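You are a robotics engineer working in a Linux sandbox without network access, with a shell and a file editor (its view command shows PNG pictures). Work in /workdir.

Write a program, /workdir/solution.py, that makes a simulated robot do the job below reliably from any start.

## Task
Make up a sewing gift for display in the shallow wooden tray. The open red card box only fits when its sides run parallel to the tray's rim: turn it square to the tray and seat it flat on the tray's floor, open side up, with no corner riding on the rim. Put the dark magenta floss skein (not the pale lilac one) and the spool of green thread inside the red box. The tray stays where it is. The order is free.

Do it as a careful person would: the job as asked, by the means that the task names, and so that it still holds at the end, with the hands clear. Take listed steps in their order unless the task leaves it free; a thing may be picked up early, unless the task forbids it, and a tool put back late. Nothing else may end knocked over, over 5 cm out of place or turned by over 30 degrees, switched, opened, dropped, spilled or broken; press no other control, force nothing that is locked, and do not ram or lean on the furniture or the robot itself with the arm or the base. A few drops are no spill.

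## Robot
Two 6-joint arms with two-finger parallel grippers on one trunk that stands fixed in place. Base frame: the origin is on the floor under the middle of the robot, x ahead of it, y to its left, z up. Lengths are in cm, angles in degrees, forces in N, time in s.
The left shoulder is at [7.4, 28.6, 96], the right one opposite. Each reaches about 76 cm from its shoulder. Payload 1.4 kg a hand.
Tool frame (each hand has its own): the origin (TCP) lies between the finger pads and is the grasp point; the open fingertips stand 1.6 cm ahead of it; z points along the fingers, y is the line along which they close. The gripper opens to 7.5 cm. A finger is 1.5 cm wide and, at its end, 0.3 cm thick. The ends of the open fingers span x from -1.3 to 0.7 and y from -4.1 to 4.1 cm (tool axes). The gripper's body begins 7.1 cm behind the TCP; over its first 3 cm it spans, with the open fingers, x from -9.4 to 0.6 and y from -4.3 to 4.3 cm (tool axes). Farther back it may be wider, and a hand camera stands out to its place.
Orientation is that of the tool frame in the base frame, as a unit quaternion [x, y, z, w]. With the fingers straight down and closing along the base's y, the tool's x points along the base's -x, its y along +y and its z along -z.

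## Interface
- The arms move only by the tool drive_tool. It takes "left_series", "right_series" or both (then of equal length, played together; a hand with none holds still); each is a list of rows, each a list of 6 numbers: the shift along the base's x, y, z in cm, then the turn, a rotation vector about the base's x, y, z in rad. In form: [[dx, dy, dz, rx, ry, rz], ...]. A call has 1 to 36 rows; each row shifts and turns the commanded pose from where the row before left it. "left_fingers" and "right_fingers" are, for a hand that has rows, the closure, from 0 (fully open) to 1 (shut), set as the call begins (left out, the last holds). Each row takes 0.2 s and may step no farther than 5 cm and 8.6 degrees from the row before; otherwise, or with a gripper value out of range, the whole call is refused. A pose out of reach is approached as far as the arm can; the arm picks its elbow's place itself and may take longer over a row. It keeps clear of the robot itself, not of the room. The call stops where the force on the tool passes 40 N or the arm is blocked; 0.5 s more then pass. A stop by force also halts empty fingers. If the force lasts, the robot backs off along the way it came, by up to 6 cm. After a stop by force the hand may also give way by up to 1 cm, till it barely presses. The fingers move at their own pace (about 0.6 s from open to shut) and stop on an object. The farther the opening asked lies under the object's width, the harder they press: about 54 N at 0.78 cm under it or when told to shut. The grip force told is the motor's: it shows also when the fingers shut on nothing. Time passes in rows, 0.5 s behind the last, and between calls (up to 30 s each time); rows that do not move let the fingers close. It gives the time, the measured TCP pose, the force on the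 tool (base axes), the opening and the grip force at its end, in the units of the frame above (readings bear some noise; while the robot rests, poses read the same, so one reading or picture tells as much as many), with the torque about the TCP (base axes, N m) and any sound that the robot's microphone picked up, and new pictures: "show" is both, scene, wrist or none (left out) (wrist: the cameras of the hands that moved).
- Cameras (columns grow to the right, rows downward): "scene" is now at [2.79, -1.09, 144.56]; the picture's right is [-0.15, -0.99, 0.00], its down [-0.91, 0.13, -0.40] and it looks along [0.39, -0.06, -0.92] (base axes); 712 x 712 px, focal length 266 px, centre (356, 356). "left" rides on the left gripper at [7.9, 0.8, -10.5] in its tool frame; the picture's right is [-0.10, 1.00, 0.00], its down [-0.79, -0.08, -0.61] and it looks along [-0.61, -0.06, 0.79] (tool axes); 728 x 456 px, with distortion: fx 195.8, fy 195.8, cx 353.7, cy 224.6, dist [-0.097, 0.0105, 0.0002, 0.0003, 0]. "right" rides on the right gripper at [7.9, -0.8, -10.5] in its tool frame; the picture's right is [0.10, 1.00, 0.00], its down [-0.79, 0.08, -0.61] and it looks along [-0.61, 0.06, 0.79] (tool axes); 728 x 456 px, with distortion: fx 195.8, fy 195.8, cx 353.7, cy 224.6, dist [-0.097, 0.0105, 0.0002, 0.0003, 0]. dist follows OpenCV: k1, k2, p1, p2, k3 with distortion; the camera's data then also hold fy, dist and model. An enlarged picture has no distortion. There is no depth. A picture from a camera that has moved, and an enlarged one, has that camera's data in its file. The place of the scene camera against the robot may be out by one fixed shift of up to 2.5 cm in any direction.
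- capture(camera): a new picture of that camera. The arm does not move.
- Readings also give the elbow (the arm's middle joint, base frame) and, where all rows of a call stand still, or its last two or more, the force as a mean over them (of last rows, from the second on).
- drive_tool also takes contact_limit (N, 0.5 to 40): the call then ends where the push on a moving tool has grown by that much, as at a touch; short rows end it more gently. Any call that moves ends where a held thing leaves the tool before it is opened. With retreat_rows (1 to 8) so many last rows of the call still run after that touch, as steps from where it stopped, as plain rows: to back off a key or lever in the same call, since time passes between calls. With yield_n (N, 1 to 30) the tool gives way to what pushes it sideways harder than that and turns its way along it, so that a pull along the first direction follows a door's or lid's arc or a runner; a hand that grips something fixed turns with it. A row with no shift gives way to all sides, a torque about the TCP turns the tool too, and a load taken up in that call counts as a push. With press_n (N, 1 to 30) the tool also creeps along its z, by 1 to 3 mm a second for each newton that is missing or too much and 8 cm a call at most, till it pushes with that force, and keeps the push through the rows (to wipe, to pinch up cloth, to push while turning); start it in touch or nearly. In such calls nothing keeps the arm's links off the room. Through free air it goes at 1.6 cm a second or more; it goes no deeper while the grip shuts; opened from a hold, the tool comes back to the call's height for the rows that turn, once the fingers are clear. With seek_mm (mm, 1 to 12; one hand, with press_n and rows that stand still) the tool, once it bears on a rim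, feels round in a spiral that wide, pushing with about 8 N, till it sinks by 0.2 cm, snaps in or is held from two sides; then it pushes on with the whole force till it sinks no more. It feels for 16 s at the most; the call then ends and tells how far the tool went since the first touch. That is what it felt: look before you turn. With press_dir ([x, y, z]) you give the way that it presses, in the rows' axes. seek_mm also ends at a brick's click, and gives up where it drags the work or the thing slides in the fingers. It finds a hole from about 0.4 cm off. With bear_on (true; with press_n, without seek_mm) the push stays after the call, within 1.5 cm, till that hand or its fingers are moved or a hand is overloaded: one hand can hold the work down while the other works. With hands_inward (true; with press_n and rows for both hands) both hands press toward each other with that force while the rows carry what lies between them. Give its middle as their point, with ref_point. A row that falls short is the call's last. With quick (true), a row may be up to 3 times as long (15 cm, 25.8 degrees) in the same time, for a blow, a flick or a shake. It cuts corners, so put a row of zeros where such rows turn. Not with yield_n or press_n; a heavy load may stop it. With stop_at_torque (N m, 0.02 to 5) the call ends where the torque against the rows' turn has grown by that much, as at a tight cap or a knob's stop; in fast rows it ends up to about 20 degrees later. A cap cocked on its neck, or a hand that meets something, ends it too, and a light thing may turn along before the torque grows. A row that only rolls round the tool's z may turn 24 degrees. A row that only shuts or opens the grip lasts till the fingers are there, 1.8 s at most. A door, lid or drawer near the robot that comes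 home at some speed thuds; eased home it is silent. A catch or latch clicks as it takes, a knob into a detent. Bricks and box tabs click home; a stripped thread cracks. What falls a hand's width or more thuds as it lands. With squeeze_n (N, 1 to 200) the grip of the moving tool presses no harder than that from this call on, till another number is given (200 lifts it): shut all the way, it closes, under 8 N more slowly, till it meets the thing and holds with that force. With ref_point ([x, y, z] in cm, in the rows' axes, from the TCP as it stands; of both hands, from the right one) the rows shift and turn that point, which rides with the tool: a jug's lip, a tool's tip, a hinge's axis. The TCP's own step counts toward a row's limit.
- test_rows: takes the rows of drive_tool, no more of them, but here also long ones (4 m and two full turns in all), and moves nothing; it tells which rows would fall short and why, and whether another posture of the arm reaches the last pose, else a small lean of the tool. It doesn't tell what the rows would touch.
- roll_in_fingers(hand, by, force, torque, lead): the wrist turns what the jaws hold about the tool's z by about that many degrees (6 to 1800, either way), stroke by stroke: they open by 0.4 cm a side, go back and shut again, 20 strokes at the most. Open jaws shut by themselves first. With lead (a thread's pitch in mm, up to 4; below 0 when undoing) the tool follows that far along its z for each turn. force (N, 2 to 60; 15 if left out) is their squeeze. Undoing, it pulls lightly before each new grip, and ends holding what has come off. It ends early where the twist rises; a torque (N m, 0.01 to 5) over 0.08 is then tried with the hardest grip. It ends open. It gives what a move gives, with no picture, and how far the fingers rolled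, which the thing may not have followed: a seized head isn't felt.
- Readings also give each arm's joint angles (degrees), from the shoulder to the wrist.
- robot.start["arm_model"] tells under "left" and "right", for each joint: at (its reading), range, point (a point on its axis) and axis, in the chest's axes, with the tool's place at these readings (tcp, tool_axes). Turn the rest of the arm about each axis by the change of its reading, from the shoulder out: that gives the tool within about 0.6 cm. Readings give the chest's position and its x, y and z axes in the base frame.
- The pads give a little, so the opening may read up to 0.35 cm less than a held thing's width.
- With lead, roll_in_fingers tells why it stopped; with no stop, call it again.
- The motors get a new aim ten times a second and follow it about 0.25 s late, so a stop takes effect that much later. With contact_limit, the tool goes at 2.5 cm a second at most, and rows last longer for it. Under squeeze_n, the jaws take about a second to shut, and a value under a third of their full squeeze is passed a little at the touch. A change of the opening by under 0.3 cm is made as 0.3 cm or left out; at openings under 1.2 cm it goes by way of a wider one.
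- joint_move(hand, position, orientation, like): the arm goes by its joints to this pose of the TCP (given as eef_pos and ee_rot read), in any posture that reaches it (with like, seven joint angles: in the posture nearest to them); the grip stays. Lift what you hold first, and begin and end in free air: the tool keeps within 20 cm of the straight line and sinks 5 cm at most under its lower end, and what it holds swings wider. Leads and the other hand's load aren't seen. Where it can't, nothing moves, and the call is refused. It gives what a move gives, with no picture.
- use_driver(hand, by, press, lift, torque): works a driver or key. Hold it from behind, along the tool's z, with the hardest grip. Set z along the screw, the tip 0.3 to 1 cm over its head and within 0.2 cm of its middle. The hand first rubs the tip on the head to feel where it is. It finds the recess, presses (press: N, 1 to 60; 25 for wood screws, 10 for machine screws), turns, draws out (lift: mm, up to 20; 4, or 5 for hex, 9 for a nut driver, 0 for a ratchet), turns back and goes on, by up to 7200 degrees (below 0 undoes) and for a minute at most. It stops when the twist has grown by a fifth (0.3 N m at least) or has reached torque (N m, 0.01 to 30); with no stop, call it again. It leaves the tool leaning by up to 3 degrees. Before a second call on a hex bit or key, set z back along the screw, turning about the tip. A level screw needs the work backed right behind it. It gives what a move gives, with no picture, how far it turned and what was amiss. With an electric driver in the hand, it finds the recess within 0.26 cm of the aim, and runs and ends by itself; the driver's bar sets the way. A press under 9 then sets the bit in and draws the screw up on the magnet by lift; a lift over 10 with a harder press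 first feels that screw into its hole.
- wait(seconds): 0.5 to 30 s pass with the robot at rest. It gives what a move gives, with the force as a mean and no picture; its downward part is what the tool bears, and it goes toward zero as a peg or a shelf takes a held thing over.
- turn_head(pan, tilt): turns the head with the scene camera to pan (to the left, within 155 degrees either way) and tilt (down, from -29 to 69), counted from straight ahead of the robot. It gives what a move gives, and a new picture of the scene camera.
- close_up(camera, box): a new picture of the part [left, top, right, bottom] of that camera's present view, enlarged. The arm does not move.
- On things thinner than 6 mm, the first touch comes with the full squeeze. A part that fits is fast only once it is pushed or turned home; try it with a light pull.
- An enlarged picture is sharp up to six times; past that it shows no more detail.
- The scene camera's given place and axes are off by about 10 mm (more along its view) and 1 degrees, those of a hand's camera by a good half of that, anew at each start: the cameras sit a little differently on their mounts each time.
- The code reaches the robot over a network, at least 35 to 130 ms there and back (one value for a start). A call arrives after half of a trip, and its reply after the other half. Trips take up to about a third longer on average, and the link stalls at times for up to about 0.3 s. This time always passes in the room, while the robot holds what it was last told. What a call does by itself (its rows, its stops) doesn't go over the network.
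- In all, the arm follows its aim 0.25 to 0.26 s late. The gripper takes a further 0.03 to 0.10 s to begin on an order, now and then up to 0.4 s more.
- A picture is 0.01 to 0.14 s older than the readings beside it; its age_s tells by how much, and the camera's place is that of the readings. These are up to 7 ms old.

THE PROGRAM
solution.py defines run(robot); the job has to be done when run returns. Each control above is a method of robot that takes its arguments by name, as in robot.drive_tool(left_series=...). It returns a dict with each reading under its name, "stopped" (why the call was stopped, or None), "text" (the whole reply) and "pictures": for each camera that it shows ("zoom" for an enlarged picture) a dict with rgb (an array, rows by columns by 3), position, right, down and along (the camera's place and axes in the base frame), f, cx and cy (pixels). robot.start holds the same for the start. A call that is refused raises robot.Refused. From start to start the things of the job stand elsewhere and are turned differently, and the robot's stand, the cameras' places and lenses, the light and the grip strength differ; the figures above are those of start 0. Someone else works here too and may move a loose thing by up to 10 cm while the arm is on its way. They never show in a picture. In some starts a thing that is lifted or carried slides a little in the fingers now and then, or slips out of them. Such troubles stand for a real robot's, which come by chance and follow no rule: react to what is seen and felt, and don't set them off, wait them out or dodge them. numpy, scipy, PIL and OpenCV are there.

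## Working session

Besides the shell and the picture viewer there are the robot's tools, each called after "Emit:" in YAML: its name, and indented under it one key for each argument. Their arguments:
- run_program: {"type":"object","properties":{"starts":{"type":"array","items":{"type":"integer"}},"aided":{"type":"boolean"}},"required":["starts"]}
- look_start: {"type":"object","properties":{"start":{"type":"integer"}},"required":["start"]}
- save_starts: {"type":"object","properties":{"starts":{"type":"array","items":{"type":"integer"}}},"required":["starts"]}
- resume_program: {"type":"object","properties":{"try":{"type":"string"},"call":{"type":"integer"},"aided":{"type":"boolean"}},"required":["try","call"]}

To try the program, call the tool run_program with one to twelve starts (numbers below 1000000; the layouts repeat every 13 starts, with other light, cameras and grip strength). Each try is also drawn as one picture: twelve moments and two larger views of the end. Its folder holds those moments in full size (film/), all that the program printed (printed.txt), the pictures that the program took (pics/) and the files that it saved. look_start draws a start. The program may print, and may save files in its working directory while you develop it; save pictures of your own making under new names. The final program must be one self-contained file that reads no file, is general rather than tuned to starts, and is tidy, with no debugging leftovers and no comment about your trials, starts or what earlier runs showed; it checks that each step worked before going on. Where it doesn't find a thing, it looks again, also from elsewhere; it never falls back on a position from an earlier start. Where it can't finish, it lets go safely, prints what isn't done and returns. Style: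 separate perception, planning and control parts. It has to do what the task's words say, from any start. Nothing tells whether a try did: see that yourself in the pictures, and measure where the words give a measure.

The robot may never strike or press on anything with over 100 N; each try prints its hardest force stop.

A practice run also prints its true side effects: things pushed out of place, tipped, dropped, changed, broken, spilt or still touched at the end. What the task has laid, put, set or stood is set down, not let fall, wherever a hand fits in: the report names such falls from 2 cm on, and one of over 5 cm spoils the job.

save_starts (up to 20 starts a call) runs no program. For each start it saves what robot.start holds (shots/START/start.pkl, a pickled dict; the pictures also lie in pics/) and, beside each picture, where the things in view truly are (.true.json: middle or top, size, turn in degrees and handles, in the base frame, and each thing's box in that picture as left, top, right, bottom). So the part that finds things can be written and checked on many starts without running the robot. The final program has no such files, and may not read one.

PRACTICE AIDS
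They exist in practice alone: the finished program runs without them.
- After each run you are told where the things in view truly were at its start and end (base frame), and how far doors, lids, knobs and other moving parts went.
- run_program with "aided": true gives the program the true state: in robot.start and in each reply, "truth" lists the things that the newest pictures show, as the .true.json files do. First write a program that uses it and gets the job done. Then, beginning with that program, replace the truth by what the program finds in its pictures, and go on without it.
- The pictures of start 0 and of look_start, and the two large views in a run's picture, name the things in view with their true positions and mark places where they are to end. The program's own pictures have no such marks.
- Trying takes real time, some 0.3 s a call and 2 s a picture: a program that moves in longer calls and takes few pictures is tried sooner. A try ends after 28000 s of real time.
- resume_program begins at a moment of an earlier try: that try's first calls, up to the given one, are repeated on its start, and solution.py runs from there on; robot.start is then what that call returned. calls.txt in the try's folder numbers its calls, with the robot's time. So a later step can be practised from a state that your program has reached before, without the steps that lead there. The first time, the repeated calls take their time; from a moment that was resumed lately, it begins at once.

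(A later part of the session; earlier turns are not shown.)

```bash
cd /workdir; cat dev/p2_fit.py
```

```text
# ----------------------------------------------------------------------------
# Perception: pictures
# ----------------------------------------------------------------------------

class View:
    """A picture with its lens and the camera's pose, both as the robot told it and as it is best known."""

    def __init__(self, picture):
        self.rgb = np.asarray(picture["rgb"], np.float32)
        self.focal = np.array([picture["f"], picture.get("fy", picture["f"])], float)
        self.centre = np.array([picture["cx"], picture["cy"]], float) - 0.5
        self.dist = np.asarray(picture.get("dist", np.zeros(5)), float)
        self.size = np.array(self.rgb.shape[1::-1])
        axes = np.column_stack([picture[axis] for axis in ("right", "down", "along")])
        self.told = shift(*picture["position"])
        self.told[:3, :3] = Rotation.from_matrix(axes).as_matrix()
        self.pose = self.told

    def project(self, points):
        """Pixels of points given in the camera's frame."""
        depth = np.maximum(points[..., 2], 0.3)
        x, y = points[..., 0] / depth, points[..., 1] / depth
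        k1, k2, p1, p2, k3 = self.dist
        r2 = x * x + y * y
        gain = 1 + r2 * (k1 + r2 * (k2 + r2 * k3))
        bent = np.stack([x * gain + 2 * p1 * x * y + p2 * (r2 + 2 * x * x),
                         y * gain + p1 * (r2 + 2 * y * y) + 2 * p2 * x * y], -1)
        return bent * self.focal + self.centre

    def pixels(self, points):
        """Pixels of points given in the world."""
        return self.project(carry(inverse(self.pose), points))

    def rays(self, pixels):
        """Directions of pixels in the camera's frame, with a depth of one."""
        flat = ((np.asarray(pixels, float) - self.centre) / self.focal).reshape(-1, 1, 2)
        stop = (cv2.TERM_CRITERIA_COUNT, 30, 0)
        flat = cv2.undistortPointsIter(flat, np.eye(3), self.dist, None, None, stop)[:, 0]
        return np.column_stack([flat, np.ones(len(flat))])

    def on_plane(self, pixels, height):
        """Where the pixels' rays meet the level plane at this height."""
        rays = self.rays(pixels) @ self.pose[:3, :3].T
        reach = (height - self.pose[2, 3]) / np.minimum(rays[:, 2], -1e-3)
        return self.pose[:3, 3] + rays * reach[:, None]

    def shows(self, pixels, margin=2):
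        return np.all((pixels >= margin) & (pixels < self.size - 1 - margin), axis=-1)

    @cached_property
    def smooth(self):
        return cv2.GaussianBlur(self.rgb, (0, 0), 0.7)

    @cached_property
    def colours(self):
        """Masks of the colours that tell the things apart."""
        r, g, b = np.moveaxis(self.smooth + 4, -1, 0)
        most, least = np.maximum(np.maximum(r, g), b), np.minimum(np.minimum(r, g), b)
        masks = {
            "red": (r > 1.55 * g) & (b > 0.9 * g) & (r > 1.35 * b),
            "magenta": (r > 1.25 * g) & (b > 1.45 * g) & (b > 0.85 * r) & (b > 60),
            "green": (g > 1.25 * r) & (g > 1.2 * b),
            "grey": (most < 1.25 * least) & (most > 70),
            "black": (most < 1.3 * least + 4) & (most < 105),
            "wood": (r > 0.95 * g) & (g > 1.1 * b) & (r < 1.7 * g),
        }
        return {name: mask.astype(np.float32) for name, mask in masks.items()}


def sample(image, pixels):
    """The image's values at pixels of any shape."""
    rows = pixels.reshape(len(pixels), -1, 2).astype(np.float32)
    values = cv2.remap(image, rows[..., 0], rows[..., 1], cv2.INTER_LINEAR,
                       borderMode=cv2.BORDER_REPLICATE)
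    return values.reshape(pixels.shape[:-1] + image.shape[2:])


# ----------------------------------------------------------------------------
# Perception: outlines of the things, as seen from an eye in the thing's frame
# ----------------------------------------------------------------------------

@dataclass
class Outline:
    """Short pieces of edge: their middles, half spans and ways out of the thing."""
    points: np.ndarray
    spans: np.ndarray
    outward: np.ndarray
    colour: np.ndarray

    def __getitem__(self, chosen):
        return Outline(*(part[chosen] for part in vars(self).values()))

    def moved(self, pose):
        axes = pose[:3, :3].T
        return Outline(carry(pose, self.points), self.spans @ axes, self.outward @ axes, self.colour)

    @staticmethod
    def join(outlines):
        return Outline(*(np.concatenate(parts) for parts in zip(*(vars(o).values() for o in outlines))))

    @staticmethod
    def along(path, outward, colour):
        """The pieces between the successive points of a path."""
        points = (path[1:] + path[:-1]) / 2
        return Outline(points, (path[1:] - path[:-1]) / 2,
                       np.broadcast_to(outward, points.shape), np.full(len(points), colour))

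    @staticmethod
    def straight(start, end, outward, colour, piece, trim=0.25):
        start, end = np.array(start, float), np.array(end, float)
        length, way = np.linalg.norm(end - start), unit(end - start)
        path = np.linspace(start + trim * way, end - trim * way, max(3, round(length / piece)) + 1)
        return Outline.along(path, outward, colour)


def hidden(points, eye, blocks):
    """Which points lie behind one of the blocks, each given by two corners."""
    rays = eye - points
    rays = np.where(np.abs(rays) < 1e-6, 1e-6, rays)
    result = np.zeros(len(points), bool)
    for low, high in blocks:
        a, b = (np.array(low) - points) / rays, (np.array(high) - points) / rays
        enter, leave = np.minimum(a, b).max(1), np.maximum(a, b).min(1)
        result |= (leave > np.maximum(enter, 0)) & (enter < 1)
    return result


def walls(size, thickness, inset=0.0):
    """The four walls of an open box as blocks, each given by two corners."""
    blocks = []
    for k, side in product((0, 1), (-1, 1)):
        ends = np.array([-size / 2 + inset, size / 2 - inset])
        ends[:, k] = side * (size[k] / 2 - thickness + inset), side * (size[k] / 2 - inset)
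        ends[:, 2] = 0, size[2] - inset
        blocks.append((ends.min(0), ends.max(0)))
    return blocks


def behind(outline_of, pose, blocks):
    """The outline less what the blocks hide; `pose` is the thing's pose among the blocks."""
    def visible(eye):
        outline = outline_of(eye)
        return outline[~hidden(carry(pose, outline.points), carry(pose, eye), blocks)]
    return visible


def box_outline(eye):
    """The box's silhouette, and both sides of the lit top of each wall turned to the eye.

    The outer side, the lip, shows in most light; the inner one, the brink, only against shade.
    """
    middle, axes, edges = np.array([0, 0, BOX[2] / 2]), np.eye(3), []
    for k, a, b in product(range(3), (-1, 1), (-1, 1)):
        first, second = a * axes[(k + 1) % 3], b * axes[(k + 2) % 3]
        out = first + second
        point, half = middle + out * BOX / 2, axes[k] * BOX / 2
        seen = [(eye - point) @ face > 0 for face in (first, second)]
        if seen[0] != seen[1]:
            edges.append(Outline.straight(point - half, point + half, out, "red", 0.7))
        elif all(seen) and out[2] > 0 and (eye - point) @ (out * [1, 1, 0]) > 3:
            for line, colour in ((point, "lip"), (point - BOX_WALL * out * [1, 1, 0], "brink")):
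                edges.append(Outline.straight(line - half, line + half, -axes[2], colour, 0.7))
    return Outline.join(edges)


def tray_outline(eye):
    """The two top edges of each bar of the rim, and the foot of each face turned to the eye."""
    up, edges = np.array([0.0, 0.0, 1.0]), []
    for k, side in product((0, 1), (-1, 1)):
        out = side * np.eye(3)[k]
        half = np.eye(3)[1 - k] * (TRAY[1 - k] / 2 - TRAY_WALL)
        for face, place, low in ((out, out * TRAY / 2, 0.05), (-out, out * (TRAY / 2 - RIM_WIDTH), RIM_CREASE)):
            foot, brow = place + up * low, place + up * RIM_HEIGHT
            facing = unit(eye - brow) @ face
            edges.append(Outline.straight(brow - half, brow + half, face - up * (facing > 0), "wood", 1.2))
            if facing > 0.15:
                edges.append(Outline.straight(foot - half, foot + half, face, "wood", 1.2))
    outline = Outline.join(edges)
    return outline[~hidden(outline.points, eye, walls(TRAY * [1, 1, 0] + up * RIM_HEIGHT, RIM_WIDTH, 0.1))]


def spool_outline(eye):
    """The border of the thread, and the back of the flange that is turned to the eye."""
    toward = unit(np.array([eye[0], eye[1], 0.0]))
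    across, up = np.array([-toward[1], toward[0], 0.0]), np.array([0.0, 0.0, 1.0])
    away = max(np.hypot(eye[0], eye[1]), SPOOL_RADIUS + 0.01)
    near, far = (SPOOL_HEIGHT, 0.0) if eye[2] > SPOOL_HEIGHT / 2 else (0.0, SPOOL_HEIGHT)
    inward, cosine, edges = np.sign(far - near), THREAD_RADIUS / away, []
    for side in (-1, 1):
        normal = toward * cosine + side * across * np.sqrt(1 - cosine ** 2)
        line = normal * THREAD_RADIUS
        edges.append(Outline.straight(line + up * (near + inward * 1.9), line + up * (far - inward * 0.7),
                                      normal, "green", 0.3, trim=0))
    for radius, height, first, last, way, colour in (
            (SPOOL_RADIUS, near, 100, 260, -inward, "grey"),
            (SPOOL_RADIUS, near + inward * FLANGE, -42, 42, -inward, "green"),
            (THREAD_RADIUS, far - inward * THREAD_END, -65, 65, inward, "green")):
        angles = np.radians(np.linspace(first, last, 11))[:, None]
        ring = np.cos(angles) * toward + np.sin(angles) * across
        edges.append(Outline.along(ring * radius + up * height, way * up, colour))
    return Outline.join(edges)


# ----------------------------------------------------------------------------
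# Perception: fitting an outline to a picture
# ----------------------------------------------------------------------------

# The colours which show that something else stands before an edge.
COVERS = {"wood": ["black", "red", "magenta"], **dict.fromkeys(["red", "lip", "brink"], ["black", "green"])}


@dataclass
class Fit:
    """A pose, how many pieces of outline the picture bears out, and their share of those in sight."""
    pose: np.ndarray
    matched: int
    share: float

    def good(self, matched, share=0.6):
        return self.matched >= matched and self.share >= share


def lay_out(view, outline, pose):
    """The pieces that fall into the picture, with their pixels and outward normals there."""
    points = carry(pose, outline.points)
    pixels = view.project(points)
    spans = view.project(carry(pose, outline.points + outline.spans)) - pixels
    normals = unit(spans[:, ::-1] * [1, -1])
    outward = view.project(carry(pose, outline.points + 0.05 * outline.outward)) - pixels
    normals *= np.where(np.sum(normals * outward, 1) < 0, -1, 1)[:, None]
    keep = view.shows(pixels, 4) & (points[:, 2] > 1)
    return outline[keep], pixels[keep], spans[keep], normals[keep]


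def edge_strengths(view, outline, pixels, spans, normals, offsets):
    """How much each offset across each piece looks like its edge, and where something covers it."""
    across = pixels[:, None] + offsets[None, :, None] * normals[:, None]
    grid = across[:, :, None] + np.linspace(-0.9, 0.9, 7)[:, None] * spans[:, None, None]
    profile = sample(view.smooth, grid).mean(2) + 25
    slope = np.gradient(profile, offsets, axis=1) / ndimage.gaussian_filter1d(profile, 10, axis=1)
    grey = slope.mean(2, keepdims=True)
    strength = np.linalg.norm(grey + 3 * (slope - grey), axis=2)
    inside, outside = across - 2.5 * normals[:, None], across + 2.5 * normals[:, None]
    covered, masks = np.zeros(strength.shape, bool), view.colours
    for colour in np.unique(outline.colour):
        rows = outline.colour == colour
        if colour == "lip":
            gate = sample(masks["red"], outside[rows]) * (grey[rows, :, 0] < 0)
        elif colour == "brink":
            gate = sample(masks["red"], inside[rows]) * (grey[rows, :, 0] > 0)
        elif colour == "wood":
            gate = sample(masks["wood"], inside[rows])
        else:
            gate = sample(masks[colour], inside[rows]) * (1 - sample(masks[colour], outside[rows]))
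        strength[rows] *= gate > 0.3
        for cover in COVERS.get(colour, ()):
            covered[rows] |= sample(masks[cover], inside[rows]) + sample(masks[cover], outside[rows]) > 0.5
    covered |= ~view.shows(across)
    return np.where(covered, 0, strength), covered


def match_edges(view, outline, pixels, spans, normals, search):
    """For each piece the offset of its likeliest edge, a weight, and whether it ought to show."""
    offsets = np.arange(-search - 1, search + 1.01, 0.5)
    strength, covered = edge_strengths(view, outline, pixels, spans, normals, offsets)
    before, middle, after = strength[:, :-2], strength[:, 1:-1], strength[:, 2:]
    peak = (middle >= before) & (middle > after) & (before > 0) & (after > 0)
    score = peak * middle * np.exp(-0.5 * (offsets[1:-1] / search) ** 2)
    rows, best = np.arange(len(score)), score.argmax(1)
    a, b, c = before[rows, best], middle[rows, best], after[rows, best]
    offset = offsets[1:-1][best] + 0.25 * np.clip((a - c) / np.minimum(a - 2 * b + c, -1e-6), -1, 1)
    weight = np.clip((score[rows, best] - 0.02) / 0.08, 0, 1)
    return offset, weight, ~covered[:, len(offsets) // 2] & (outline.colour != "brink")


def slopes(function):
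    """The change of a function of a pose step, per cm and per degree."""
    base = function(np.zeros(6))
    return np.column_stack([(function(0.01 * step) - base) / 0.01 for step in np.eye(6)])


def likeliest_pose(view, outline_of, guess, doubt):
    """Of many poses scattered round the guess, the one with the most edge under its outline.

    This settles which is which among faint edges that run side by side.
    """
    pose = inverse(view.pose) @ guess
    laid = lay_out(view, outline_of(inverse(pose)[:3, 3]), pose)
    outline, pixels, _, normals = laid
    if len(pixels) < 6:
        return guess
    slope = slopes(lambda step: np.sum(view.project(carry(pose @ nudge(step), outline.points)) * normals, 1))
    reach = np.clip(3 * np.linalg.norm(slope * doubt, axis=1).max(), 4, 60)
    offsets = np.arange(-reach, reach, 0.5)
    strength = edge_strengths(view, *laid, offsets)[0]
    strength = np.pad(np.sqrt(np.maximum(strength, 0.015)), ((0, 0), (1, 1)))
    dice, steps = np.random.default_rng(0), np.zeros((1, 6))
    for scatter, slack in ((1.0, 5), (0.4, 5), (0.25, 3), (0.15, 3), (0.08, 1), (0.04, 1)):
        steps = np.vstack([steps, dice.choice(steps, 6000) + scatter * dice.normal(size=(6000, 6))])
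        places = np.clip(np.round(2 * ((steps * doubt) @ slope.T + reach)).astype(int) + 1, 0, len(offsets) + 1)
        score = ndimage.maximum_filter1d(strength, slack, axis=1)[np.arange(len(pixels)), places].sum(1)
        steps = steps[np.argsort(0.15 * np.sum(steps ** 2, 1) - score)[:round(250 * scatter)]]
    return guess @ nudge(steps[0] * doubt)


def fit_outline(view, outline_of, guess, doubt, search=None):
    """Move a thing from its guessed pose in the world till its outline lies on the picture's edges.

    `doubt` is how far off the guess may be along and about the thing's own axes, and
    `search` how many pixels to each side plain edges are first looked for; without
    it, the fit begins at the likeliest pose.
    """
    start = guess if search else likeliest_pose(view, outline_of, guess, np.asarray(doubt))
    pose, guess, search = inverse(view.pose) @ start, inverse(view.pose) @ guess, search or 2.5
    stiffness = np.diag(1 / np.square(doubt))
    for reach in [*np.geomspace(search, 2.5, 2 + round(np.log2(search))), 2]:
        laid = lay_out(view, outline_of(inverse(pose)[:3, 3]), pose)
        outline, pixels, _, normals = laid
        if len(pixels) < 6:
            return Fit(view.pose @ guess, 0, 0.0)
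        offset, weight, plain = match_edges(view, *laid, reach)
        edge = pixels + offset[:, None] * normals

        def miss(step):
            return np.sum((view.project(carry(pose @ nudge(step), outline.points)) - edge) * normals, 1)

        slope = slopes(miss)
        for width in np.geomspace(reach, max(0.6, reach / 5), 4):
            error = miss(np.zeros(6))
            pull = slope.T * (weight / (1 + (error / width) ** 2) ** 2 / max(1.0, reach / 3) ** 2)
            drift = step_of(inverse(guess) @ pose)
            pose = pose @ nudge(np.linalg.solve(pull @ slope + stiffness, -pull @ error - stiffness @ drift))
    allowed = max(1.0, 0.07 * view.focal[0] / np.linalg.norm(pose[:3, 3]))
    good = (np.abs(miss(np.zeros(6))) < allowed) & (weight > 0.1)
    return Fit(view.pose @ pose, int(good.sum()), float(good.sum() / max((plain | good).sum(), 1)))


def best_fit(fits):
    return max(fits, key=lambda fit: fit.matched * fit.share, default=Fit(np.eye(4), 0, 0.0))
```

```bash
cd /workdir; cat dev/p3_find.py
```

```text
# ----------------------------------------------------------------------------
# Perception: finding the things
# ----------------------------------------------------------------------------

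def blobs(mask, least):
    """The pixels of each patch of a mask that has at least so many, largest first."""
    count, labels, stats, _ = cv2.connectedComponentsWithStats((mask > 0.5).astype(np.uint8))
    large = sorted((k for k in range(1, count) if stats[k, 4] >= least), key=lambda k: -stats[k, 4])
    return [np.argwhere(labels == k)[:, ::-1] for k in large]


def in_work_area(points):
    """Whether points of the bench lie where a hand could get at them."""
    (near, far), (right, left) = WORK_AREA
    x, y = points[..., 0], points[..., 1]
    return (x > near) & (x < far) & (y > right) & (y < left)


def guess_box(view):
    """A rough pose of the box: the one whose corners span the same as the largest red patch on the bench."""
    angles = np.radians(np.arange(0, 360, 10))
    ways = np.stack([np.cos(angles), np.sin(angles)])
    for patch in blobs(view.colours["red"], 400):
        depth = view.focal[0] * np.sqrt(BOX[0] * BOX[1] / len(patch))
        middle = carry(view.pose, view.rays(patch.mean(0))[0] * depth) - [0, 0, BOX[2] / 2]
        if not in_work_area(middle):
            continue
        extent = (patch @ ways).max(0) + 0.5

        def miss(step):
            span = (view.pixels(carry(shift(*middle) @ nudge(step), corners(BOX))) @ ways).max(0)
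            return np.r_[span - extent, step[3:5] / 2]

        results = [least_squares(miss, [0, 0, 0, 0, 0, angle], max_nfev=25) for angle in range(-60, 91, 45)]
        return shift(*middle) @ nudge(min(results, key=lambda result: result.cost).x)
    return None


def visible_box(box, tray):
    """The box's outline, less what the tray's rim hides."""
    return behind(box_outline, inverse(tray) @ box, walls(TRAY + [0, 0, 0.15], TRAY_WALL))


def visible_tray(tray, box):
    """The tray's outline, less what the box hides."""
    return behind(tray_outline, inverse(box) @ tray, [corners(BOX + [0.3, 0.3, 0.15])[[0, -1]]])


def fit_box(view, guess, doubt, search, tray=None):
    return fit_outline(view, box_outline if tray is None else visible_box(guess, tray), guess, doubt, search)


def track_box(view, guess, tray=None):
    """The fit of the held box. With few edges in sight, it has slid only if that fits clearly better."""
    near = fit_box(view, guess, [0.7, 1, 1, 8, 4, 3], 25, tray)
    if near.good(80, 0.8):
        return near
    best = fit_box(view, guess, [0.03, 0.03, 0.03, 0.2, 0.2, 0.2], 3, tray)
    for fit in (near, fit_box(view, guess, [2, 3, 3, 25, 10, 10], 60, tray)):
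        if fit.matched > 1.15 * best.matched + 2:
            best = fit
    return best


def fit_tray(view, guess, doubt, search, box):
    return fit_outline(view, visible_tray(guess, box), guess, doubt, search)


def rim_score(shade, wood, size, scale):
    """For each pixel of a plan view, how much an upright rectangle round it looks like a wooden rim."""
    score = 1.0
    for k in (0, 1):
        length = round((size[1 - k] - 2 * TRAY_WALL) * scale)
        window = (length // 2, 1) if k == 0 else (1, length // 2)
        edge = cv2.blur(np.roll(shade, 1, k) - np.roll(shade, -1, k), window)
        edge = cv2.blur(np.minimum(np.sqrt(cv2.transform(edge * edge, np.ones((1, 3)))), 0.4), window)
        rim = cv2.blur(cv2.blur(wood, window), window)
        for side in (-1, 1):
            outer, middle, inner = (round(side * scale * (size[k] / 2 - part * RIM_WIDTH)) for part in (0.1, 0.5, 0.9))
            score = score * (np.roll(edge, outer, k) + np.roll(edge, inner, k)) * np.roll(rim, middle, k) ** 2
    return score


def guess_trays(view, bench, count=3):
    """Likely poses of the tray, from plan views at the rim's height turned every way."""
    scale, half = 5.0, np.linalg.norm(np.diff(WORK_AREA)) / 2
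    steps = np.arange(-half, half, 1 / scale)
    grid = np.stack(np.meshgrid(steps, steps, 0.0, indexing="ij"), -1)[:, :, 0]
    points = grid + [*WORK_AREA.mean(1), bench + RIM_HEIGHT]
    pixels = view.pixels(points)
    shade = np.log(sample(view.smooth, pixels) + 25)
    layers = (3 * shade - 2 * shade.mean(2, keepdims=True), sample(view.colours["wood"], pixels),
              in_work_area(points).astype(np.float32))
    found = []
    for angle in np.arange(0, 90, 2.5):
        turning = cv2.getRotationMatrix2D((half * scale, half * scale), -angle, 1)
        shade, wood, area = (cv2.warpAffine(layer, turning, (len(steps),) * 2) for layer in layers)
        for quarter in (0, 1):
            score = area * rim_score(shade, wood, TRAY[[quarter, 1 - quarter]], scale)
            best = np.unravel_index(score.argmax(), score.shape)
            pose = shift(*WORK_AREA.mean(1), bench) @ turn(z=angle) @ shift(*grid[best]) @ turn(z=90 * quarter)
            found.append((score[best], pose))
    poses = []
    for _, pose in sorted(found, key=lambda item: -item[0]):
        if all(np.linalg.norm(pose[:2, 3] - other[:2, 3]) > 1.5
               or abs(wrap(heading(pose) - heading(other), 180)) > 8 for other in poses):
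            poses.append(pose)
    return poses[:count]


def guess_spools(view, bench):
    """Where green patches of the thread's size are."""
    places = []
    for patch in blobs(view.colours["green"], 12):
        points = view.on_plane(patch, bench + SPOOL_RADIUS)
        place = points.mean(0)
        if in_work_area(place) and 0.9 < np.linalg.norm(points - place, axis=1).max() < 5:
            places.append(place)
    return places


def lying_spool(middle, angle):
    return shift(*middle) @ turn(z=angle) @ turn(y=90) @ shift(z=-SPOOL_HEIGHT / 2)


def fit_spool(view, place, floor):
    """Fit the spool near a place, standing on the floor's height or else lying on it."""
    pixel = view.pixels(place)[None]
    search = 1.0 * view.focal[0] / np.linalg.norm(place - view.pose[:3, 3])
    foot = shift(*view.on_plane(pixel, floor + 1.3)[0, :2], floor)
    standing = fit_outline(view, spool_outline, foot, [2, 2, 0.2, 1, 1, 0.1], search)
    if standing.good(28, 0.7):
        return standing
    middle = view.on_plane(pixel, floor + SPOOL_RADIUS)[0]
    lying = [fit_outline(view, spool_outline, lying_spool(middle, angle), [0.2, 2, 2, 20, 2, 0.1], search)
             for angle in range(0, 180, 20)]
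    return best_fit([standing, *lying])


def magenta_pixels(view):
    mask = cv2.morphologyEx(view.colours["magenta"], cv2.MORPH_OPEN, np.ones((2, 2)), anchor=(0, 0))
    return np.concatenate([np.zeros((0, 2), int), *blobs(mask, 6)])


def strand(points):
    """The two ends of a level row of points, and the share of the points that lie in the row."""
    near = np.ones(len(points), bool)
    for width in (2.0, 1.2, 1.0):
        middle = points[near].mean(0)
        way = np.linalg.svd(points[near] - middle, full_matrices=False)[2][0]
        across = np.abs((points - middle)[:, :2] @ [-way[1], way[0]])
        near = across <= max(width, np.percentile(across, 30))
    return middle + np.outer(np.percentile((points[near] - middle) @ way, [0.2, 99.8]), way), near.mean()


def skein_between(first, second):
    """The skein's pose with its axis from one point to another."""
    way = second - first
    angles = np.degrees([np.arctan2(way[1], way[0]), np.arcsin(unit(way)[2])])
    return shift(*(first + second) / 2) @ turn(z=angles[0]) @ turn(y=-angles[1]) @ shift(z=-SKEIN_HEIGHT / 2)


def rest_skein(view, ends, scene):
    """The lowest pose of the skein, with its ends on the rays to these points, that passes over all rims."""
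    eye, best = view.pose[:3, 3], None
    tops = np.vstack([carry(scene.poses[name], SURFACES[name]) for name in ("tray", "box")])
    for rises in product(np.arange(0, 6, 0.4), repeat=2):
        points = ends + (eye - ends) * (np.array(rises) / (eye - ends)[:, 2])[:, None]
        pose, length = skein_between(*points), np.linalg.norm(points[1] - points[0])
        x, y, z = carry(inverse(pose), tops).T
        depth = z[(np.abs(x) < length / 2 - 0.5) & (np.abs(y) < 0.4)].max(initial=0)
        cost = sum(rises) + 20 * depth + 2 * max(length - SKEIN_LENGTH - 0.5, 0)
        if best is None or cost < best[0]:
            best = cost, pose
    return best[1]


def find_skein(view, scene):
    """The pose of the long row of deep magenta in the work area, or None; pale lilac is passed over."""
    pixels = magenta_pixels(view)
    if len(pixels) < 30:
        return None
    points = view.on_plane(pixels, scene.bench + SKEIN_HEIGHT / 2)
    near = in_work_area(points)
    points, colours = points[near], view.smooth[pixels[near, 1], pixels[near, 0]]
    cells = np.round(2 * (points[:, :2] - WORK_AREA[:, 0])).astype(int)
    grid = np.zeros(cells.max(0, initial=0) + 1, bool)
    grid[tuple(cells.T)] = True
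    groups = ndimage.label(ndimage.maximum_filter(grid, 10))[0][tuple(cells.T)]
    for group in np.argsort(-np.bincount(groups))[:3]:
        chosen = groups == group
        if chosen.sum() >= 30 and np.median(colours[chosen] @ [0.5, -MAGENTA_DEPTH, 0.5]) > 0:
            ends, straight = strand(points[chosen])
            if 0.6 < np.linalg.norm(ends[1] - ends[0]) / SKEIN_LENGTH < 1.3 and straight > 0.8:
                return rest_skein(view, ends, scene)
    return None


def track_skein(view, guess):
    """The skein's pose in the plane of a guess, reckoned from the end nearer to the camera, or None."""
    pixels = magenta_pixels(view)
    if len(pixels) < 40:
        return None
    local = copy(view)
    local.pose = inverse(guess) @ view.pose
    points = local.on_plane(pixels, SKEIN_HEIGHT / 2)
    points = points[(np.abs(points[:, 0]) < SKEIN_LENGTH / 2 + 4) & (np.abs(points[:, 1]) < 3.5)]
    if len(points) < 40:
        return None
    ends = strand(points)[0]
    ends = ends[np.argsort(ends[:, 0])]
    length, pose = np.linalg.norm(ends[1] - ends[0]), skein_between(*ends)
    if length < 4:
        return None
    toward = np.sign(carry(inverse(pose), local.pose[:3, 3])[0])
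    return guess @ pose @ shift(toward * (length - SKEIN_LENGTH) / 2)


def find_spool(view, scene):
    """The pose of the spool of green thread, or None."""
    fit = best_fit([fit_spool(view, place, scene.floor(place)) for place in guess_spools(view, scene.bench)[:3]])
    return fit.pose if fit.good(18, 0.45) else None


def track_spool(view, guess):
    """The pose of the spool that rests near a guess in the same attitude, or None."""
    middle = carry(guess, [0, 0, SPOOL_HEIGHT / 2])
    ways = [(place - middle)[:2] for place in guess_spools(view, middle[2] - SPOOL_HEIGHT / 2)]
    doubt = [0.2, 1, 1, 10, 2, 0.1] if is_lying(guess) else [1, 1, 0.3, 1, 1, 0.1]
    fit = best_fit([fit_outline(view, spool_outline, shift(*way) @ guess, doubt, 16)
                    for way in [np.zeros(2), *ways] if np.linalg.norm(way) < 5])
    return fit.pose if fit.good(12, 0.35) else None


def camera_from_fingers(views, camera, opening):
    """The hand camera's pose in the tool frame, put right by where it sees the fingertips, or None.

    The views have different backgrounds, so the fingers are what is dark in all of them.
    """
    light = np.max([view.smooth for view in views], axis=(0, 3)).astype(np.uint8)
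    mask = cv2.threshold(light, 0, 1, cv2.THRESH_BINARY_INV | cv2.THRESH_OTSU)[1]
    fingers = blobs(cv2.morphologyEx(mask, cv2.MORPH_OPEN, np.ones((3, 3))), 3000)
    if len(fingers) != 2:
        return None
    tips = []
    for finger in fingers:
        rays = views[0].rays(finger) @ camera[:3, :3].T
        rise = np.arctan2(rays[:, 2], -rays[:, 0])
        tip = unit(rays[rise > rise.max() - 0.004]).mean(0)
        tips.append(tip / np.hypot(tip[0], tip[2]))
    first, second = sorted(tips, key=lambda tip: tip[1])
    distance = (opening + 2 * FINGER_CORNER[1]) / (second[1] - first[1])
    better = camera.copy()
    better[:3, 3] = FINGER_CORNER * [1, 0, 1] - distance * (first + second) / 2
    askew = distance * np.linalg.norm((second - first)[[0, 2]])
    return better if askew < 0.25 and np.linalg.norm(better[:3, 3] - camera[:3, 3]) < 3.5 else None


# ----------------------------------------------------------------------------
# Perception: the whole scene
# ----------------------------------------------------------------------------

@dataclass
class Scene:
    """The bench's height, the turn that levelled the camera, and the poses of the things that were found."""
    bench: float
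    levelling: np.ndarray
    poses: dict

    def within(self, name, points, margin=0.0):
        """Whether all the points lie over the tray or the box."""
        local = carry(inverse(self.poses[name]), points)
        return bool(np.all(np.abs(local[..., :2]) < {"tray": TRAY, "box": BOX}[name][:2] / 2 + margin))

    def floor(self, point):
        """The height of what a thing stands on at this point."""
        if self.within("box", point):
            return self.poses["box"][2, 3] + BOX_WALL
        return self.bench + TRAY_FLOOR * self.within("tray", point)

    def in_box(self, name):
        """Whether the skein or the spool lies between the box's walls and down on its floor."""
        if name not in self.poses:
            return False
        axis = {"skein": [[x, 0, SKEIN_HEIGHT / 2] for x in (-0.4 * SKEIN_LENGTH, 0.4 * SKEIN_LENGTH)],
                "spool": [[0, 0, SPOOL_HEIGHT / 2]]}[name]
        points = carry(self.poses[name], axis)
        heights = carry(inverse(self.poses["box"]), points)[:, 2]
        return self.within("box", points) and heights.max() < {"skein": 2.0, "spool": BOX[2]}[name]

    def seated(self, slack=0.65):
        """Whether the box is square within the tray's rim, with no corner higher than `slack` over the floor."""
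        box = inverse(self.poses["tray"]) @ self.poses["box"]
        foot = corners(BOX * [1, 1, 0])
        return (box[2, 2] > 0 and carry(box, foot)[:, 2].max() < TRAY_FLOOR + slack
                and self.within("tray", carry(self.poses["box"], foot), -0.1))

    def unfinished(self):
        """The things that are not in their place, in the order in which to take them."""
        loose = [name for name in ("skein", "spool") if not self.in_box(name)]
        if self.seated():
            return loose
        in_tray = [name for name in loose if name in self.poses and self.within("tray", self.poses[name][:3, 3], 1)]
        return in_tray + ["box"] + [name for name in loose if name not in in_tray]


def find_box(plain, zoom):
    """A first fit of the box, with the enlarged view that it was made in; None if it does not show."""
    guess = guess_box(plain)
    if guess is None:
        return None, None
    view = zoom(plain, guess[:3, 3], 16)
    fit = fit_box(view, guess, [5, 5, 5, 8, 8, 10], 30)
    return (fit.pose if fit.good(35, 0.4) else None), view


def settle_box(view, box, tray):
    """The box's best fit by a known tray, whose rim and shadow can mislead a first fit."""
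    eye, top = carry(inverse(tray), [view.pose[:3, 3], carry(box, [0, 0, BOX[2]])])
    top += (eye - top) * (TRAY_FLOOR + BOX[2] - top[2]) / (eye - top)[2]
    flat = tray @ shift(*top) @ turn(z=heading(inverse(tray) @ box)) @ shift(z=-BOX[2])
    fits = [fit_box(view, guess, [0.4, 0.4, 0.5, 1.5, 1.5, 1.5], None, tray) for guess in (box, flat)]
    return fit_box(view, best_fit(fits).pose, [2, 2, 2, 4, 4, 4], 3, tray)


def find_tray(view, box, last, doubt):
    """A rough pose of the tray: under the box, where the last scene had it, or wherever a rim shows."""
    def fits(guesses):
        return [fit_tray(view, guess, [1, 1, *doubt, 4], 4, box) for guess in guesses]

    bench = last.bench if last else box[2, 3]
    fit = best_fit(fits([level(box, bench)] + ([last.poses["tray"]] if last else [])))
    if not fit.good(50, 0.75):
        fit = best_fit([fit, *fits(guess_trays(view, bench))])
    return fit.pose if fit.good(30, 0.5) else None


def find_loose(view, scene):
    """Add to the scene what it lacks of the skein and the spool, as far as the view shows them."""
    for name, find in (("skein", find_skein), ("spool", find_spool)):
        pose = None if name in scene.poses else find(view, scene)
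        if pose is not None:
            scene.poses[name] = pose


def find_box_and_tray(plain, zoom, last):
    """The poses of the box and the tray and a view of the whole work area, or None.

    `zoom(plain, point, reach)` gives an enlarged view of what lies round a point.
    """
    box, near_box = find_box(plain, zoom)
    if box is None:
        return None
    doubt = [0.1, 0.2, 0.2] if last else [0.7, 1.5, 1.5]
    wide = zoom(plain, np.r_[WORK_AREA.mean(1), box[2, 3]], 56)
    guess = find_tray(wide, box, last, doubt)
    if guess is None:
        return None
    near_tray = near_box if np.linalg.norm((guess - box)[:2, 3]) < 3 else zoom(plain, guess[:3, 3], 16)
    tray = fit_tray(near_tray, guess, [0.5, 0.5, *doubt, 2], None, box)
    box = settle_box(near_box, box, tray.pose)
    return (box.pose, tray.pose, wide) if tray.good(30, 0.5) and box.good(35, 0.6) else None


def find_bench(plain, zoom):
    """A first scene, or None. The camera's pose is only roughly known, so it is turned till the bench is level."""
    found = find_box_and_tray(plain, zoom, None)
    if found is None:
        return None
    box, tray, _ = found
    on_bench = lean(inverse(tray) @ box) < 3 and np.linalg.norm((box - tray)[:2, 3]) > BOX[1]
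    ground = box if on_bench else tray
    pivot = shift(*ground[:3, 3])
    levelling = pivot @ turn(*np.degrees(np.cross(ground[:3, 2], [0, 0, 1]))) @ inverse(pivot)
    return Scene(ground[2, 3], levelling, {"tray": level(tray, ground[2, 3])})


def survey(plain, zoom, last=None):
    """The scene as a camera shows it, or None; the bench is taken over from a last survey from the same spot."""
    last = last or find_bench(plain, zoom)
    if last is None:
        return None
    plain.pose = last.levelling @ plain.pose
    found = find_box_and_tray(plain, zoom, last)
    if found is None:
        return None
    box, tray, wide = found
    scene = Scene(last.bench, last.levelling, {"tray": level(tray, last.bench), "box": box})
    find_loose(wide, scene)
    return scene
```

```bash
cd /workdir; cat dev/p4_arm.py dev/p5_plan.py; cat dev/harness.py
```

```text
# ----------------------------------------------------------------------------
# Planning: the arm
# ----------------------------------------------------------------------------

def tool_pose(point, facing=0.0, tilt=0.0, roll=0.0):
    """The tool pointing down, its camera looking along `facing`, its fingers tilted that way."""
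    return shift(*point) @ turn(z=facing) @ turn(x=roll) @ turn(y=180 - tilt)


def row(before, after):
    """The row that takes the tool from one pose to another."""
    return [*(after - before)[:3, 3], *np.radians(step_of(after @ inverse(before))[3:])]


class Arm:
    """Kinematics of an arm: a swivel, three hinges in one plane, a wrist yaw and a roll."""

    def __init__(self, model, chest):
        used = [i for i, axis in enumerate(model["axis"]) if np.any(axis)]
        self.points = np.array(model["point"])[used] + chest
        self.axes = unit(np.array(model["axis"])[used])
        self.limits = np.array(model["range"])[used] - np.array(model["at"])[used, None]
        self.home = shift(*(np.array(model["tcp"]) + chest))
        self.home[:3, :3] = Rotation.from_matrix(np.transpose(model["tool_axes"])).as_matrix()
        points, axes = self.points, self.axes
        along = np.linalg.lstsq(np.column_stack([axes[4], -axes[5]]), points[5] - points[4], rcond=None)[0]
        wrist = points[4] + along[0] * axes[4]
        self.wrist = carry(inverse(self.home), wrist)
        self.shoulder = np.linalg.norm((points[1] - points[0])[:2])
        self.links = np.linalg.norm([points[2] - points[1], points[3] - points[2], wrist - points[3]], axis=1)
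        side = axes[1] * np.sign(np.cross(wrist - points[0], axes[1])[2])
        self.signs = np.sign([axes[0, 2], axes[1] @ side, axes[2] @ side, axes[3] @ side,
                              axes[4] @ np.cross(self.home[:3, 2], side), axes[5] @ self.home[:3, 2]])
        self.at_home = self.solve(self.home)[0]

    def solve(self, poses):
        """The six angles of tool poses, and how much more the elbow could stretch."""
        upper, fore, last = self.links
        wrist = poses[..., :3, :3] @ self.wrist + poses[..., :3, 3]
        x, y = wrist[..., 0] - self.points[0, 0], wrist[..., 1] - self.points[0, 1]
        swivel = np.arctan2(y, x)
        side = np.stack([-np.sin(swivel), np.cos(swivel), 0 * swivel], -1)
        tool_x, tool_y, tool_z = (poses[..., :3, k] for k in range(3))
        dip = np.arctan2(-tool_z[..., 2], tool_z[..., 0] * np.cos(swivel) + tool_z[..., 1] * np.sin(swivel))
        out = np.hypot(x, y) - self.shoulder - last * np.cos(dip)
        up = wrist[..., 2] - self.points[1, 2] + last * np.sin(dip)
        span = np.hypot(out, up)
        elbow = np.arccos(np.clip((span ** 2 - upper ** 2 - fore ** 2) / (2 * upper * fore), -1, 1))
        lift = -np.arctan2(up, out) - np.arctan2(fore * np.sin(elbow), upper + fore * np.cos(elbow))
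        yaw = np.arcsin(np.clip(np.sum(tool_z * side, -1), -1, 1))
        roll = np.arctan2(np.sum(tool_x * side, -1), np.sum(tool_y * side, -1))
        return np.degrees(np.stack([swivel, lift, elbow, dip - lift - elbow, yaw, roll], -1)), upper + fore - span

    def room(self, poses):
        """How far tool poses are within reach and clear of the trunk, in cm; four degrees of a joint count as one."""
        angles, stretch = self.solve(poses)
        joints = self.signs * (angles - self.at_home)
        spare = np.minimum(joints - self.limits[:, 0], self.limits[:, 1] - joints).min(-1)
        ahead = poses[..., 0, :3] @ HAND_CAMERA + poses[..., 0, 3] - TRUNK_FRONT
        return np.minimum(np.minimum(stretch, spare / 4), ahead)

    def roll(self, poses):
        """The last joint's turn at tool poses."""
        angles = self.solve(poses)[0][..., 5].reshape(-1, 1)
        turns = np.tile(np.eye(4), (len(angles), 1, 1))
        turns[:, :3, :3] = Rotation.from_rotvec(angles * [0, 0, 1], degrees=True).as_matrix()
        return turns.reshape(poses.shape)

    def turned(self, pose, turns):
        """The tool's pose after small turns of the joints."""
        slope = slopes(lambda step: self.solve(pose @ nudge(step))[0])
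        return pose @ nudge(np.linalg.lstsq(slope, turns, rcond=None)[0])

    def swivel(self, point):
        return np.degrees(np.arctan2(*(point[:2] - self.points[0, :2])[::-1]))

    def facing(self, pose):
        """The way that the tool faces, counted so that the wrist can turn from any one to any other."""
        swivel = self.swivel(pose[:3, 3])
        return swivel + wrap(heading(pose @ turn(z=90)) - 90 - swivel)

    def path(self, start, end, pace):
        """Tool poses that ease from one pose to another, about `pace` cm apart."""
        first, last = self.facing(start), self.facing(end)
        slant = turn(z=-first) @ shift(*-start[:3, 3]) @ start
        change = step_of(turn(z=-last) @ end @ inverse(slant))[3:]
        way = end[:3, 3] - start[:3, 3]
        angle = abs(last - first) + np.linalg.norm(change)
        count = max(2, int(np.ceil(max(np.linalg.norm(way) / pace, angle / min(5, 3 * pace)))))
        parts = np.linspace(0, 1, count + 1)
        return np.array([shift(*(start[:3, 3] + part * way)) @ turn(z=first + part * (last - first))
                         @ turn(*(part * change)) @ slant for part in parts ** 2 * (3 - 2 * parts)])


# ----------------------------------------------------------------------------
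# Planning: grips and goals
# ----------------------------------------------------------------------------

@dataclass
class Plan:
    """Which hand takes a thing, the tool's pose in the thing's frame, and the thing's poses at its goal."""
    hand: "Hand"
    grip: np.ndarray
    stages: np.ndarray
    cost: float

    @property
    def goal(self):
        return self.stages[-1]


def surface(scene, names):
    """Points on those of the named things that were found."""
    return np.vstack([carry(scene.poses[name], SURFACES[name]) for name in names if name in scene.poses]
                     + [np.zeros((1, 3))])


def hand_spheres(opening):
    """Spheres that cover the fingers, the gripper's body and the camera: centres and radii."""
    along, across = np.array([-0.39, 0, -0.92]), np.array([0.92, 0, -0.39])
    fingers = [FINGER_END + back * along + edge * (0.45 + 0.18 * back) * across + [0, side * (opening / 2 + 0.2), 0]
               for back, edge, side in product((0.3, 1.4, 2.6, 4.0, 5.5), (-1, 1), (-1, 1))]
    body = [(x, y, -9.3) for x, y in product((-1.6, -7.2), (-2.1, 2.1))] + [HAND_CAMERA]
    return np.array(fingers + body), np.array([0.3] * len(fingers) + [3.0] * len(body))


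def shortfall(value, least, ample):
    """A cost that is nil from `ample` up, rises to four at `least` and is infinite below."""
    return np.where(value < least, np.inf, 4 * (np.maximum(ample - value, 0) / (ample - least)) ** 2)


def strain(hand, tools, opening, obstacles, bench):
    """How ill tool poses suit a hand, by its reach and by its distance from the obstacles."""
    room = np.minimum(hand.room(tools), hand.room(raised(tools, HOVER)))
    cost = 2 * shortfall(room, 0.6, 3.5)
    centres, radii = hand_spheres(opening)
    within = np.isfinite(cost)
    points = centres @ np.swapaxes(tools[within][:, :3, :3], 1, 2) + tools[within][:, None, :3, 3]
    gap = (cKDTree(obstacles).query(points, distance_upper_bound=5)[0] - radii).min(1, initial=9)
    height = (points[..., 2] - radii)[:, radii > 1].min(1, initial=bench + 9) - bench
    cost[within] += 2 * shortfall(gap, 0.1, 1.3) + shortfall(height, 1.2, 3.5)
    return cost


def grip_at(end, facing, tilt, roll=0.0):
    """The tool's pose that has the fingers' ends at this point."""
    return tool_pose(end, facing, tilt, roll) @ shift(*-FINGER_END)


def resting(name, pose):
    """The level frame under a thing, with x along it if it lies."""
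    if name == "spool" and is_lying(pose):
        middle = carry(pose, [0, 0, SPOOL_HEIGHT / 2])
        return shift(*middle[:2], middle[2] - SPOOL_RADIUS) @ turn(z=heading(pose @ turn(y=-90)))
    return pose


def list_grips(name, pose):
    """The ways to take a thing, as tool poses in its frame, and how little each is liked."""
    tilts = np.arange(5, 36, 5)
    if name == "box":
        options = [(grip_at((end * (BOX[0] - BOX_WALL) / 2, along, BOX[2] - BOX_BITE), facing, tilt),
                    (along / 4) ** 2 + ((tilt - 20) / 12) ** 2)
                   for end, facing, along, tilt in product((-1, 1), (-90, 90), range(-4, 5, 2), tilts)]
    elif name == "skein":
        options = [(grip_at((along, 0, 0), facing, tilt, roll), (along / 2) ** 2 + ((tilt - 20) / 12) ** 2 + (roll / 12) ** 2)
                   for facing, along, tilt, roll in product((0, 180), (-3, -1.5, 0, 1.5, 3), tilts, range(-30, 31, 10))]
    elif is_lying(pose):
        options = [(grip_at((0, 0, 0.4), facing, tilt, roll), ((tilt - 20) / 12) ** 2 + (roll / 12) ** 2)
                   for facing, tilt, roll in product((0, 180), tilts, range(-20, 21, 10))]
    else:
        options = [(grip_at((0, 0, SPOOL_BITE), facing, tilt), ((tilt - 20) / 12) ** 2)
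                   for facing, tilt in product(range(0, 360, 15), tilts)]
    grips, costs = map(np.array, zip(*options))
    return inverse(pose) @ resting(name, pose) @ grips, costs


def entering(low, angle, gap, rise):
    """The box's pose against its seat while it goes in, tipped about its long bottom edge on side `low`.

    That edge is `rise` above the tray's floor, and the wall over it stands `gap` off the rim.
    """
    leaning = max(TRAY[2] - TRAY_FLOOR - rise, 0) * np.tan(np.radians(angle))
    edge = TRAY[1] / 2 - TRAY_WALL - gap - leaning
    return shift(0, low * edge, rise) @ turn(x=-low * angle) @ shift(y=-low * BOX[1] / 2)


def diagonals(box):
    """The four ways in which the skein fits on the box's floor."""
    return [box @ shift(z=BOX_WALL) @ turn(z=angle) for angle in (DIAGONAL, -DIAGONAL, 180 + DIAGONAL, 180 - DIAGONAL)]


def free_spots(scene):
    """The roomiest spot in each quarter of the box's floor, beside the skein or the place kept for it."""
    box = scene.poses["box"]
    skein = scene.poses["skein"] if scene.in_box("skein") else diagonals(box)[0]
    taken = cKDTree(np.vstack([SURFACES["box"], carry(inverse(box) @ skein, SURFACES["skein"])])[:, :2])
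    quarter = np.array(list(product(np.arange(0, BOX[0] / 2, 0.25), np.arange(0, BOX[1] / 2, 0.25))))
    spots = [quarter * signs for signs in product((-1, 1), (-1, 1))]
    free = [taken.query(points)[0] for points in spots]
    return [box @ shift(*points[room.argmax()], BOX_WALL)
            for points, room in zip(spots, free) if room.max() > SPOOL_RADIUS + 1.2]


def list_goals(name, scene):
    """Where the task wants a thing: for each choice its poses on the way in, the last being final."""
    if name == "box":
        seats = [scene.poses["tray"] @ shift(z=TRAY_FLOOR) @ turn(z=angle) for angle in (0, 180)]
        return np.array([[seat @ entering(low, TIPPING, 1.0, 0.7), seat] for seat, low in product(seats, (-1, 1))])
    if name == "skein":
        axis = shift(z=SKEIN_HEIGHT / 2)
        return np.array([[pose @ axis @ turn(x=roll) @ inverse(axis)]
                         for pose, roll in product(diagonals(scene.poses["box"]), (0, -10, 10, -20, 20))])
    attitude = inverse(resting(name, scene.poses[name])) @ scene.poses[name]
    return np.array([[spot @ turn(z=angle) @ attitude] for spot, angle in product(free_spots(scene), range(0, 360, 15))])


def plan_move(name, scene, hands):
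    """The easiest hand, grip and goal for taking a thing to its place."""
    pose, goals, plans = scene.poses[name], list_goals(name, scene), []
    if not len(goals):
        raise Trouble(f"there is no room for the {name}")
    others = [other for other in SURFACES if other != name]
    at_pick = surface(scene, others)
    at_goal = surface(scene, [other for other in others if (name, other) != ("box", "tray")])
    loose = cKDTree(surface(scene, [other for other in others if name != "box" and other in ("skein", "spool")]))
    gaps = np.array([loose.query(carry(goal[-1], SURFACES[name]))[0].min() for goal in goals])
    swings = np.array([step_of(goal[-1] @ inverse(pose))[3:] for goal in goals])
    goal_costs = shortfall(gaps, 0.3, 1.2) + np.sum((swings / [20, 20, 120]) ** 2, 1)
    grips, liking = list_grips(name, pose)
    take, leave = OPENINGS[name]
    for hand in hands:
        picking = liking + strain(hand, pose @ grips, take, at_pick, scene.bench)
        best = np.argsort(picking)[:150]
        placing = strain(hand, goals[:, :, None] @ grips[best], leave, at_goal, scene.bench).max(1)
        costs = goal_costs[:, None] + placing + picking[best]
        goal, grip = np.unravel_index(costs.argmin(), costs.shape)
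        plans.append(Plan(hand, grips[best[grip]], goals[goal], costs.min()))
    plan = min(plans, key=lambda plan: plan.cost)
    if not np.isfinite(plan.cost):
        raise Trouble(f"no hand can take the {name} to its place")
    return plan


def vantage(hand, point):
    """A pose within reach, high over the bench, from which the hand's camera has a free view of a point."""
    tilts = np.arange(0, 61, 5)
    poses = np.array([tool_pose(point, hand.arm.swivel(point), tilt) @ shift(-2.5, 0, -VANTAGE / np.cos(np.radians(tilt)))
                      for tilt in tilts])
    return poses[np.argmax(np.minimum(hand.room(poses), 3) - np.abs(tilts - 15) / 50)]


def carrying_height(name, scene, start, end):
    """How high a thing's foot has to be to pass over all that lies near its way."""
    way = cKDTree(np.linspace(start[:2, 3], end[:2, 3], 40))
    points = surface(scene, [other for other in SURFACES if other != name])
    near = way.query(points[:, :2])[0] < np.linalg.norm(SURFACES[name][:, :2], axis=1).max() + 3
    return max(points[near, 2].max(initial=scene.bench), start[2, 3], end[2, 3]) + HEADROOM[name]




# ---- practice harness ----
import sys, pickle as _pk, traceback as _tb, time as _time, builtins as _bi
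np.set_printoptions(precision=2, suppress=True, linewidth=220)
_run = run
_lines = []


def print(*a):
    t = ' '.join(map(str, a))
    _lines.append(t)
    if t.startswith(('TROUBLE', 'Trouble', 'Done', 'Not done', 'Traceback')):
        _bi.print(t[:400] if not t.startswith('Traceback') else t)


class _Log:
    def __init__(s, robot):
        s.r, s.Refused, s.log, s.n = robot, robot.Refused, [], 0
        s.start = robot.start
        s.keep('start', {}, robot.start)

    def keep(s, name, args, r):
        e = {k: v for k, v in r.items() if k != 'pictures'}
        e['pictures'] = {k: {**p, 'rgb': cv2.imencode('.png', p['rgb'])[1]} for k, p in (r.get('pictures') or {}).items()}
        s.log.append((name, args, e))

    def __getattr__(s, name):
        def call(**a):
            r = getattr(s.r, name)(**a)
            s.n += 1
            s.keep(name, a, r)
            if name == 'drive_tool':
                h = 'left' if 'left_series' in a else 'right'
                t = np.sum(a[h + '_series'][1:], 0)
                print('      #%d t%.0f %s d%s r%s -> %s F%s w%.2f %s' % (s.n, r['clock'], h[0], t[:3], np.degrees(t[3:]).round(1), np.array(r[h + '_eef_pos']), np.array(r[h + '_contact_force']), r[h + '_gripper_width'], r['stopped'] or ''))
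            else:
                print('      #%d %s %s' % (s.n, name, a.get('camera', '')))
            return r
        return call


def _after(name, tell):
    f = globals()[name]

    def g(*a, **k):
        r = f(*a, **k)
        try:
            print(tell(r, *a, **k))
        except Exception as e:
            print('   (%s: %r)' % (name, e))
        return r
    globals()[name] = g


_after('look_round', lambda s, *a: 'scene %.2f %s %s' % (s.bench, ' '.join('%s%s' % (k, step_of(v)) for k, v in s.poses.items()), s.unfinished()))
_after('plan_move', lambda p, name, *a: 'plan %s %s %.1f %s' % (name, p.hand.name, p.cost, step_of(p.grip)))
_after('take_bearings', lambda r, h, s: 'errors %s %s %s cam %s' % (h.name, h.errors[0][:3, 3], step_of(h.errors[1])[3:], h.camera_error[:3, 3]))
_after('see_held', lambda r, name, h, *a: '   held %s %s at %s' % (name, step_of(h.held), step_of(h.pose @ h.held)))
_relax = Hand.relax
Hand.relax = lambda s, short: (print('   relax', short, sys._getframe(1).f_code.co_name), _relax(s, short))[1]
_after('still_holds', lambda r, *a: '   still holds %s' % r)


def run(robot):
    log = _Log(robot)
    try:
        _run(log)
    except Exception:
        print(_tb.format_exc())
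    print('cpu', _time.process_time())
    open('trace.txt', 'w').write('\n'.join(_lines) + '\n')
    _pk.dump(log.log, open('log.pkl', 'wb'))
```

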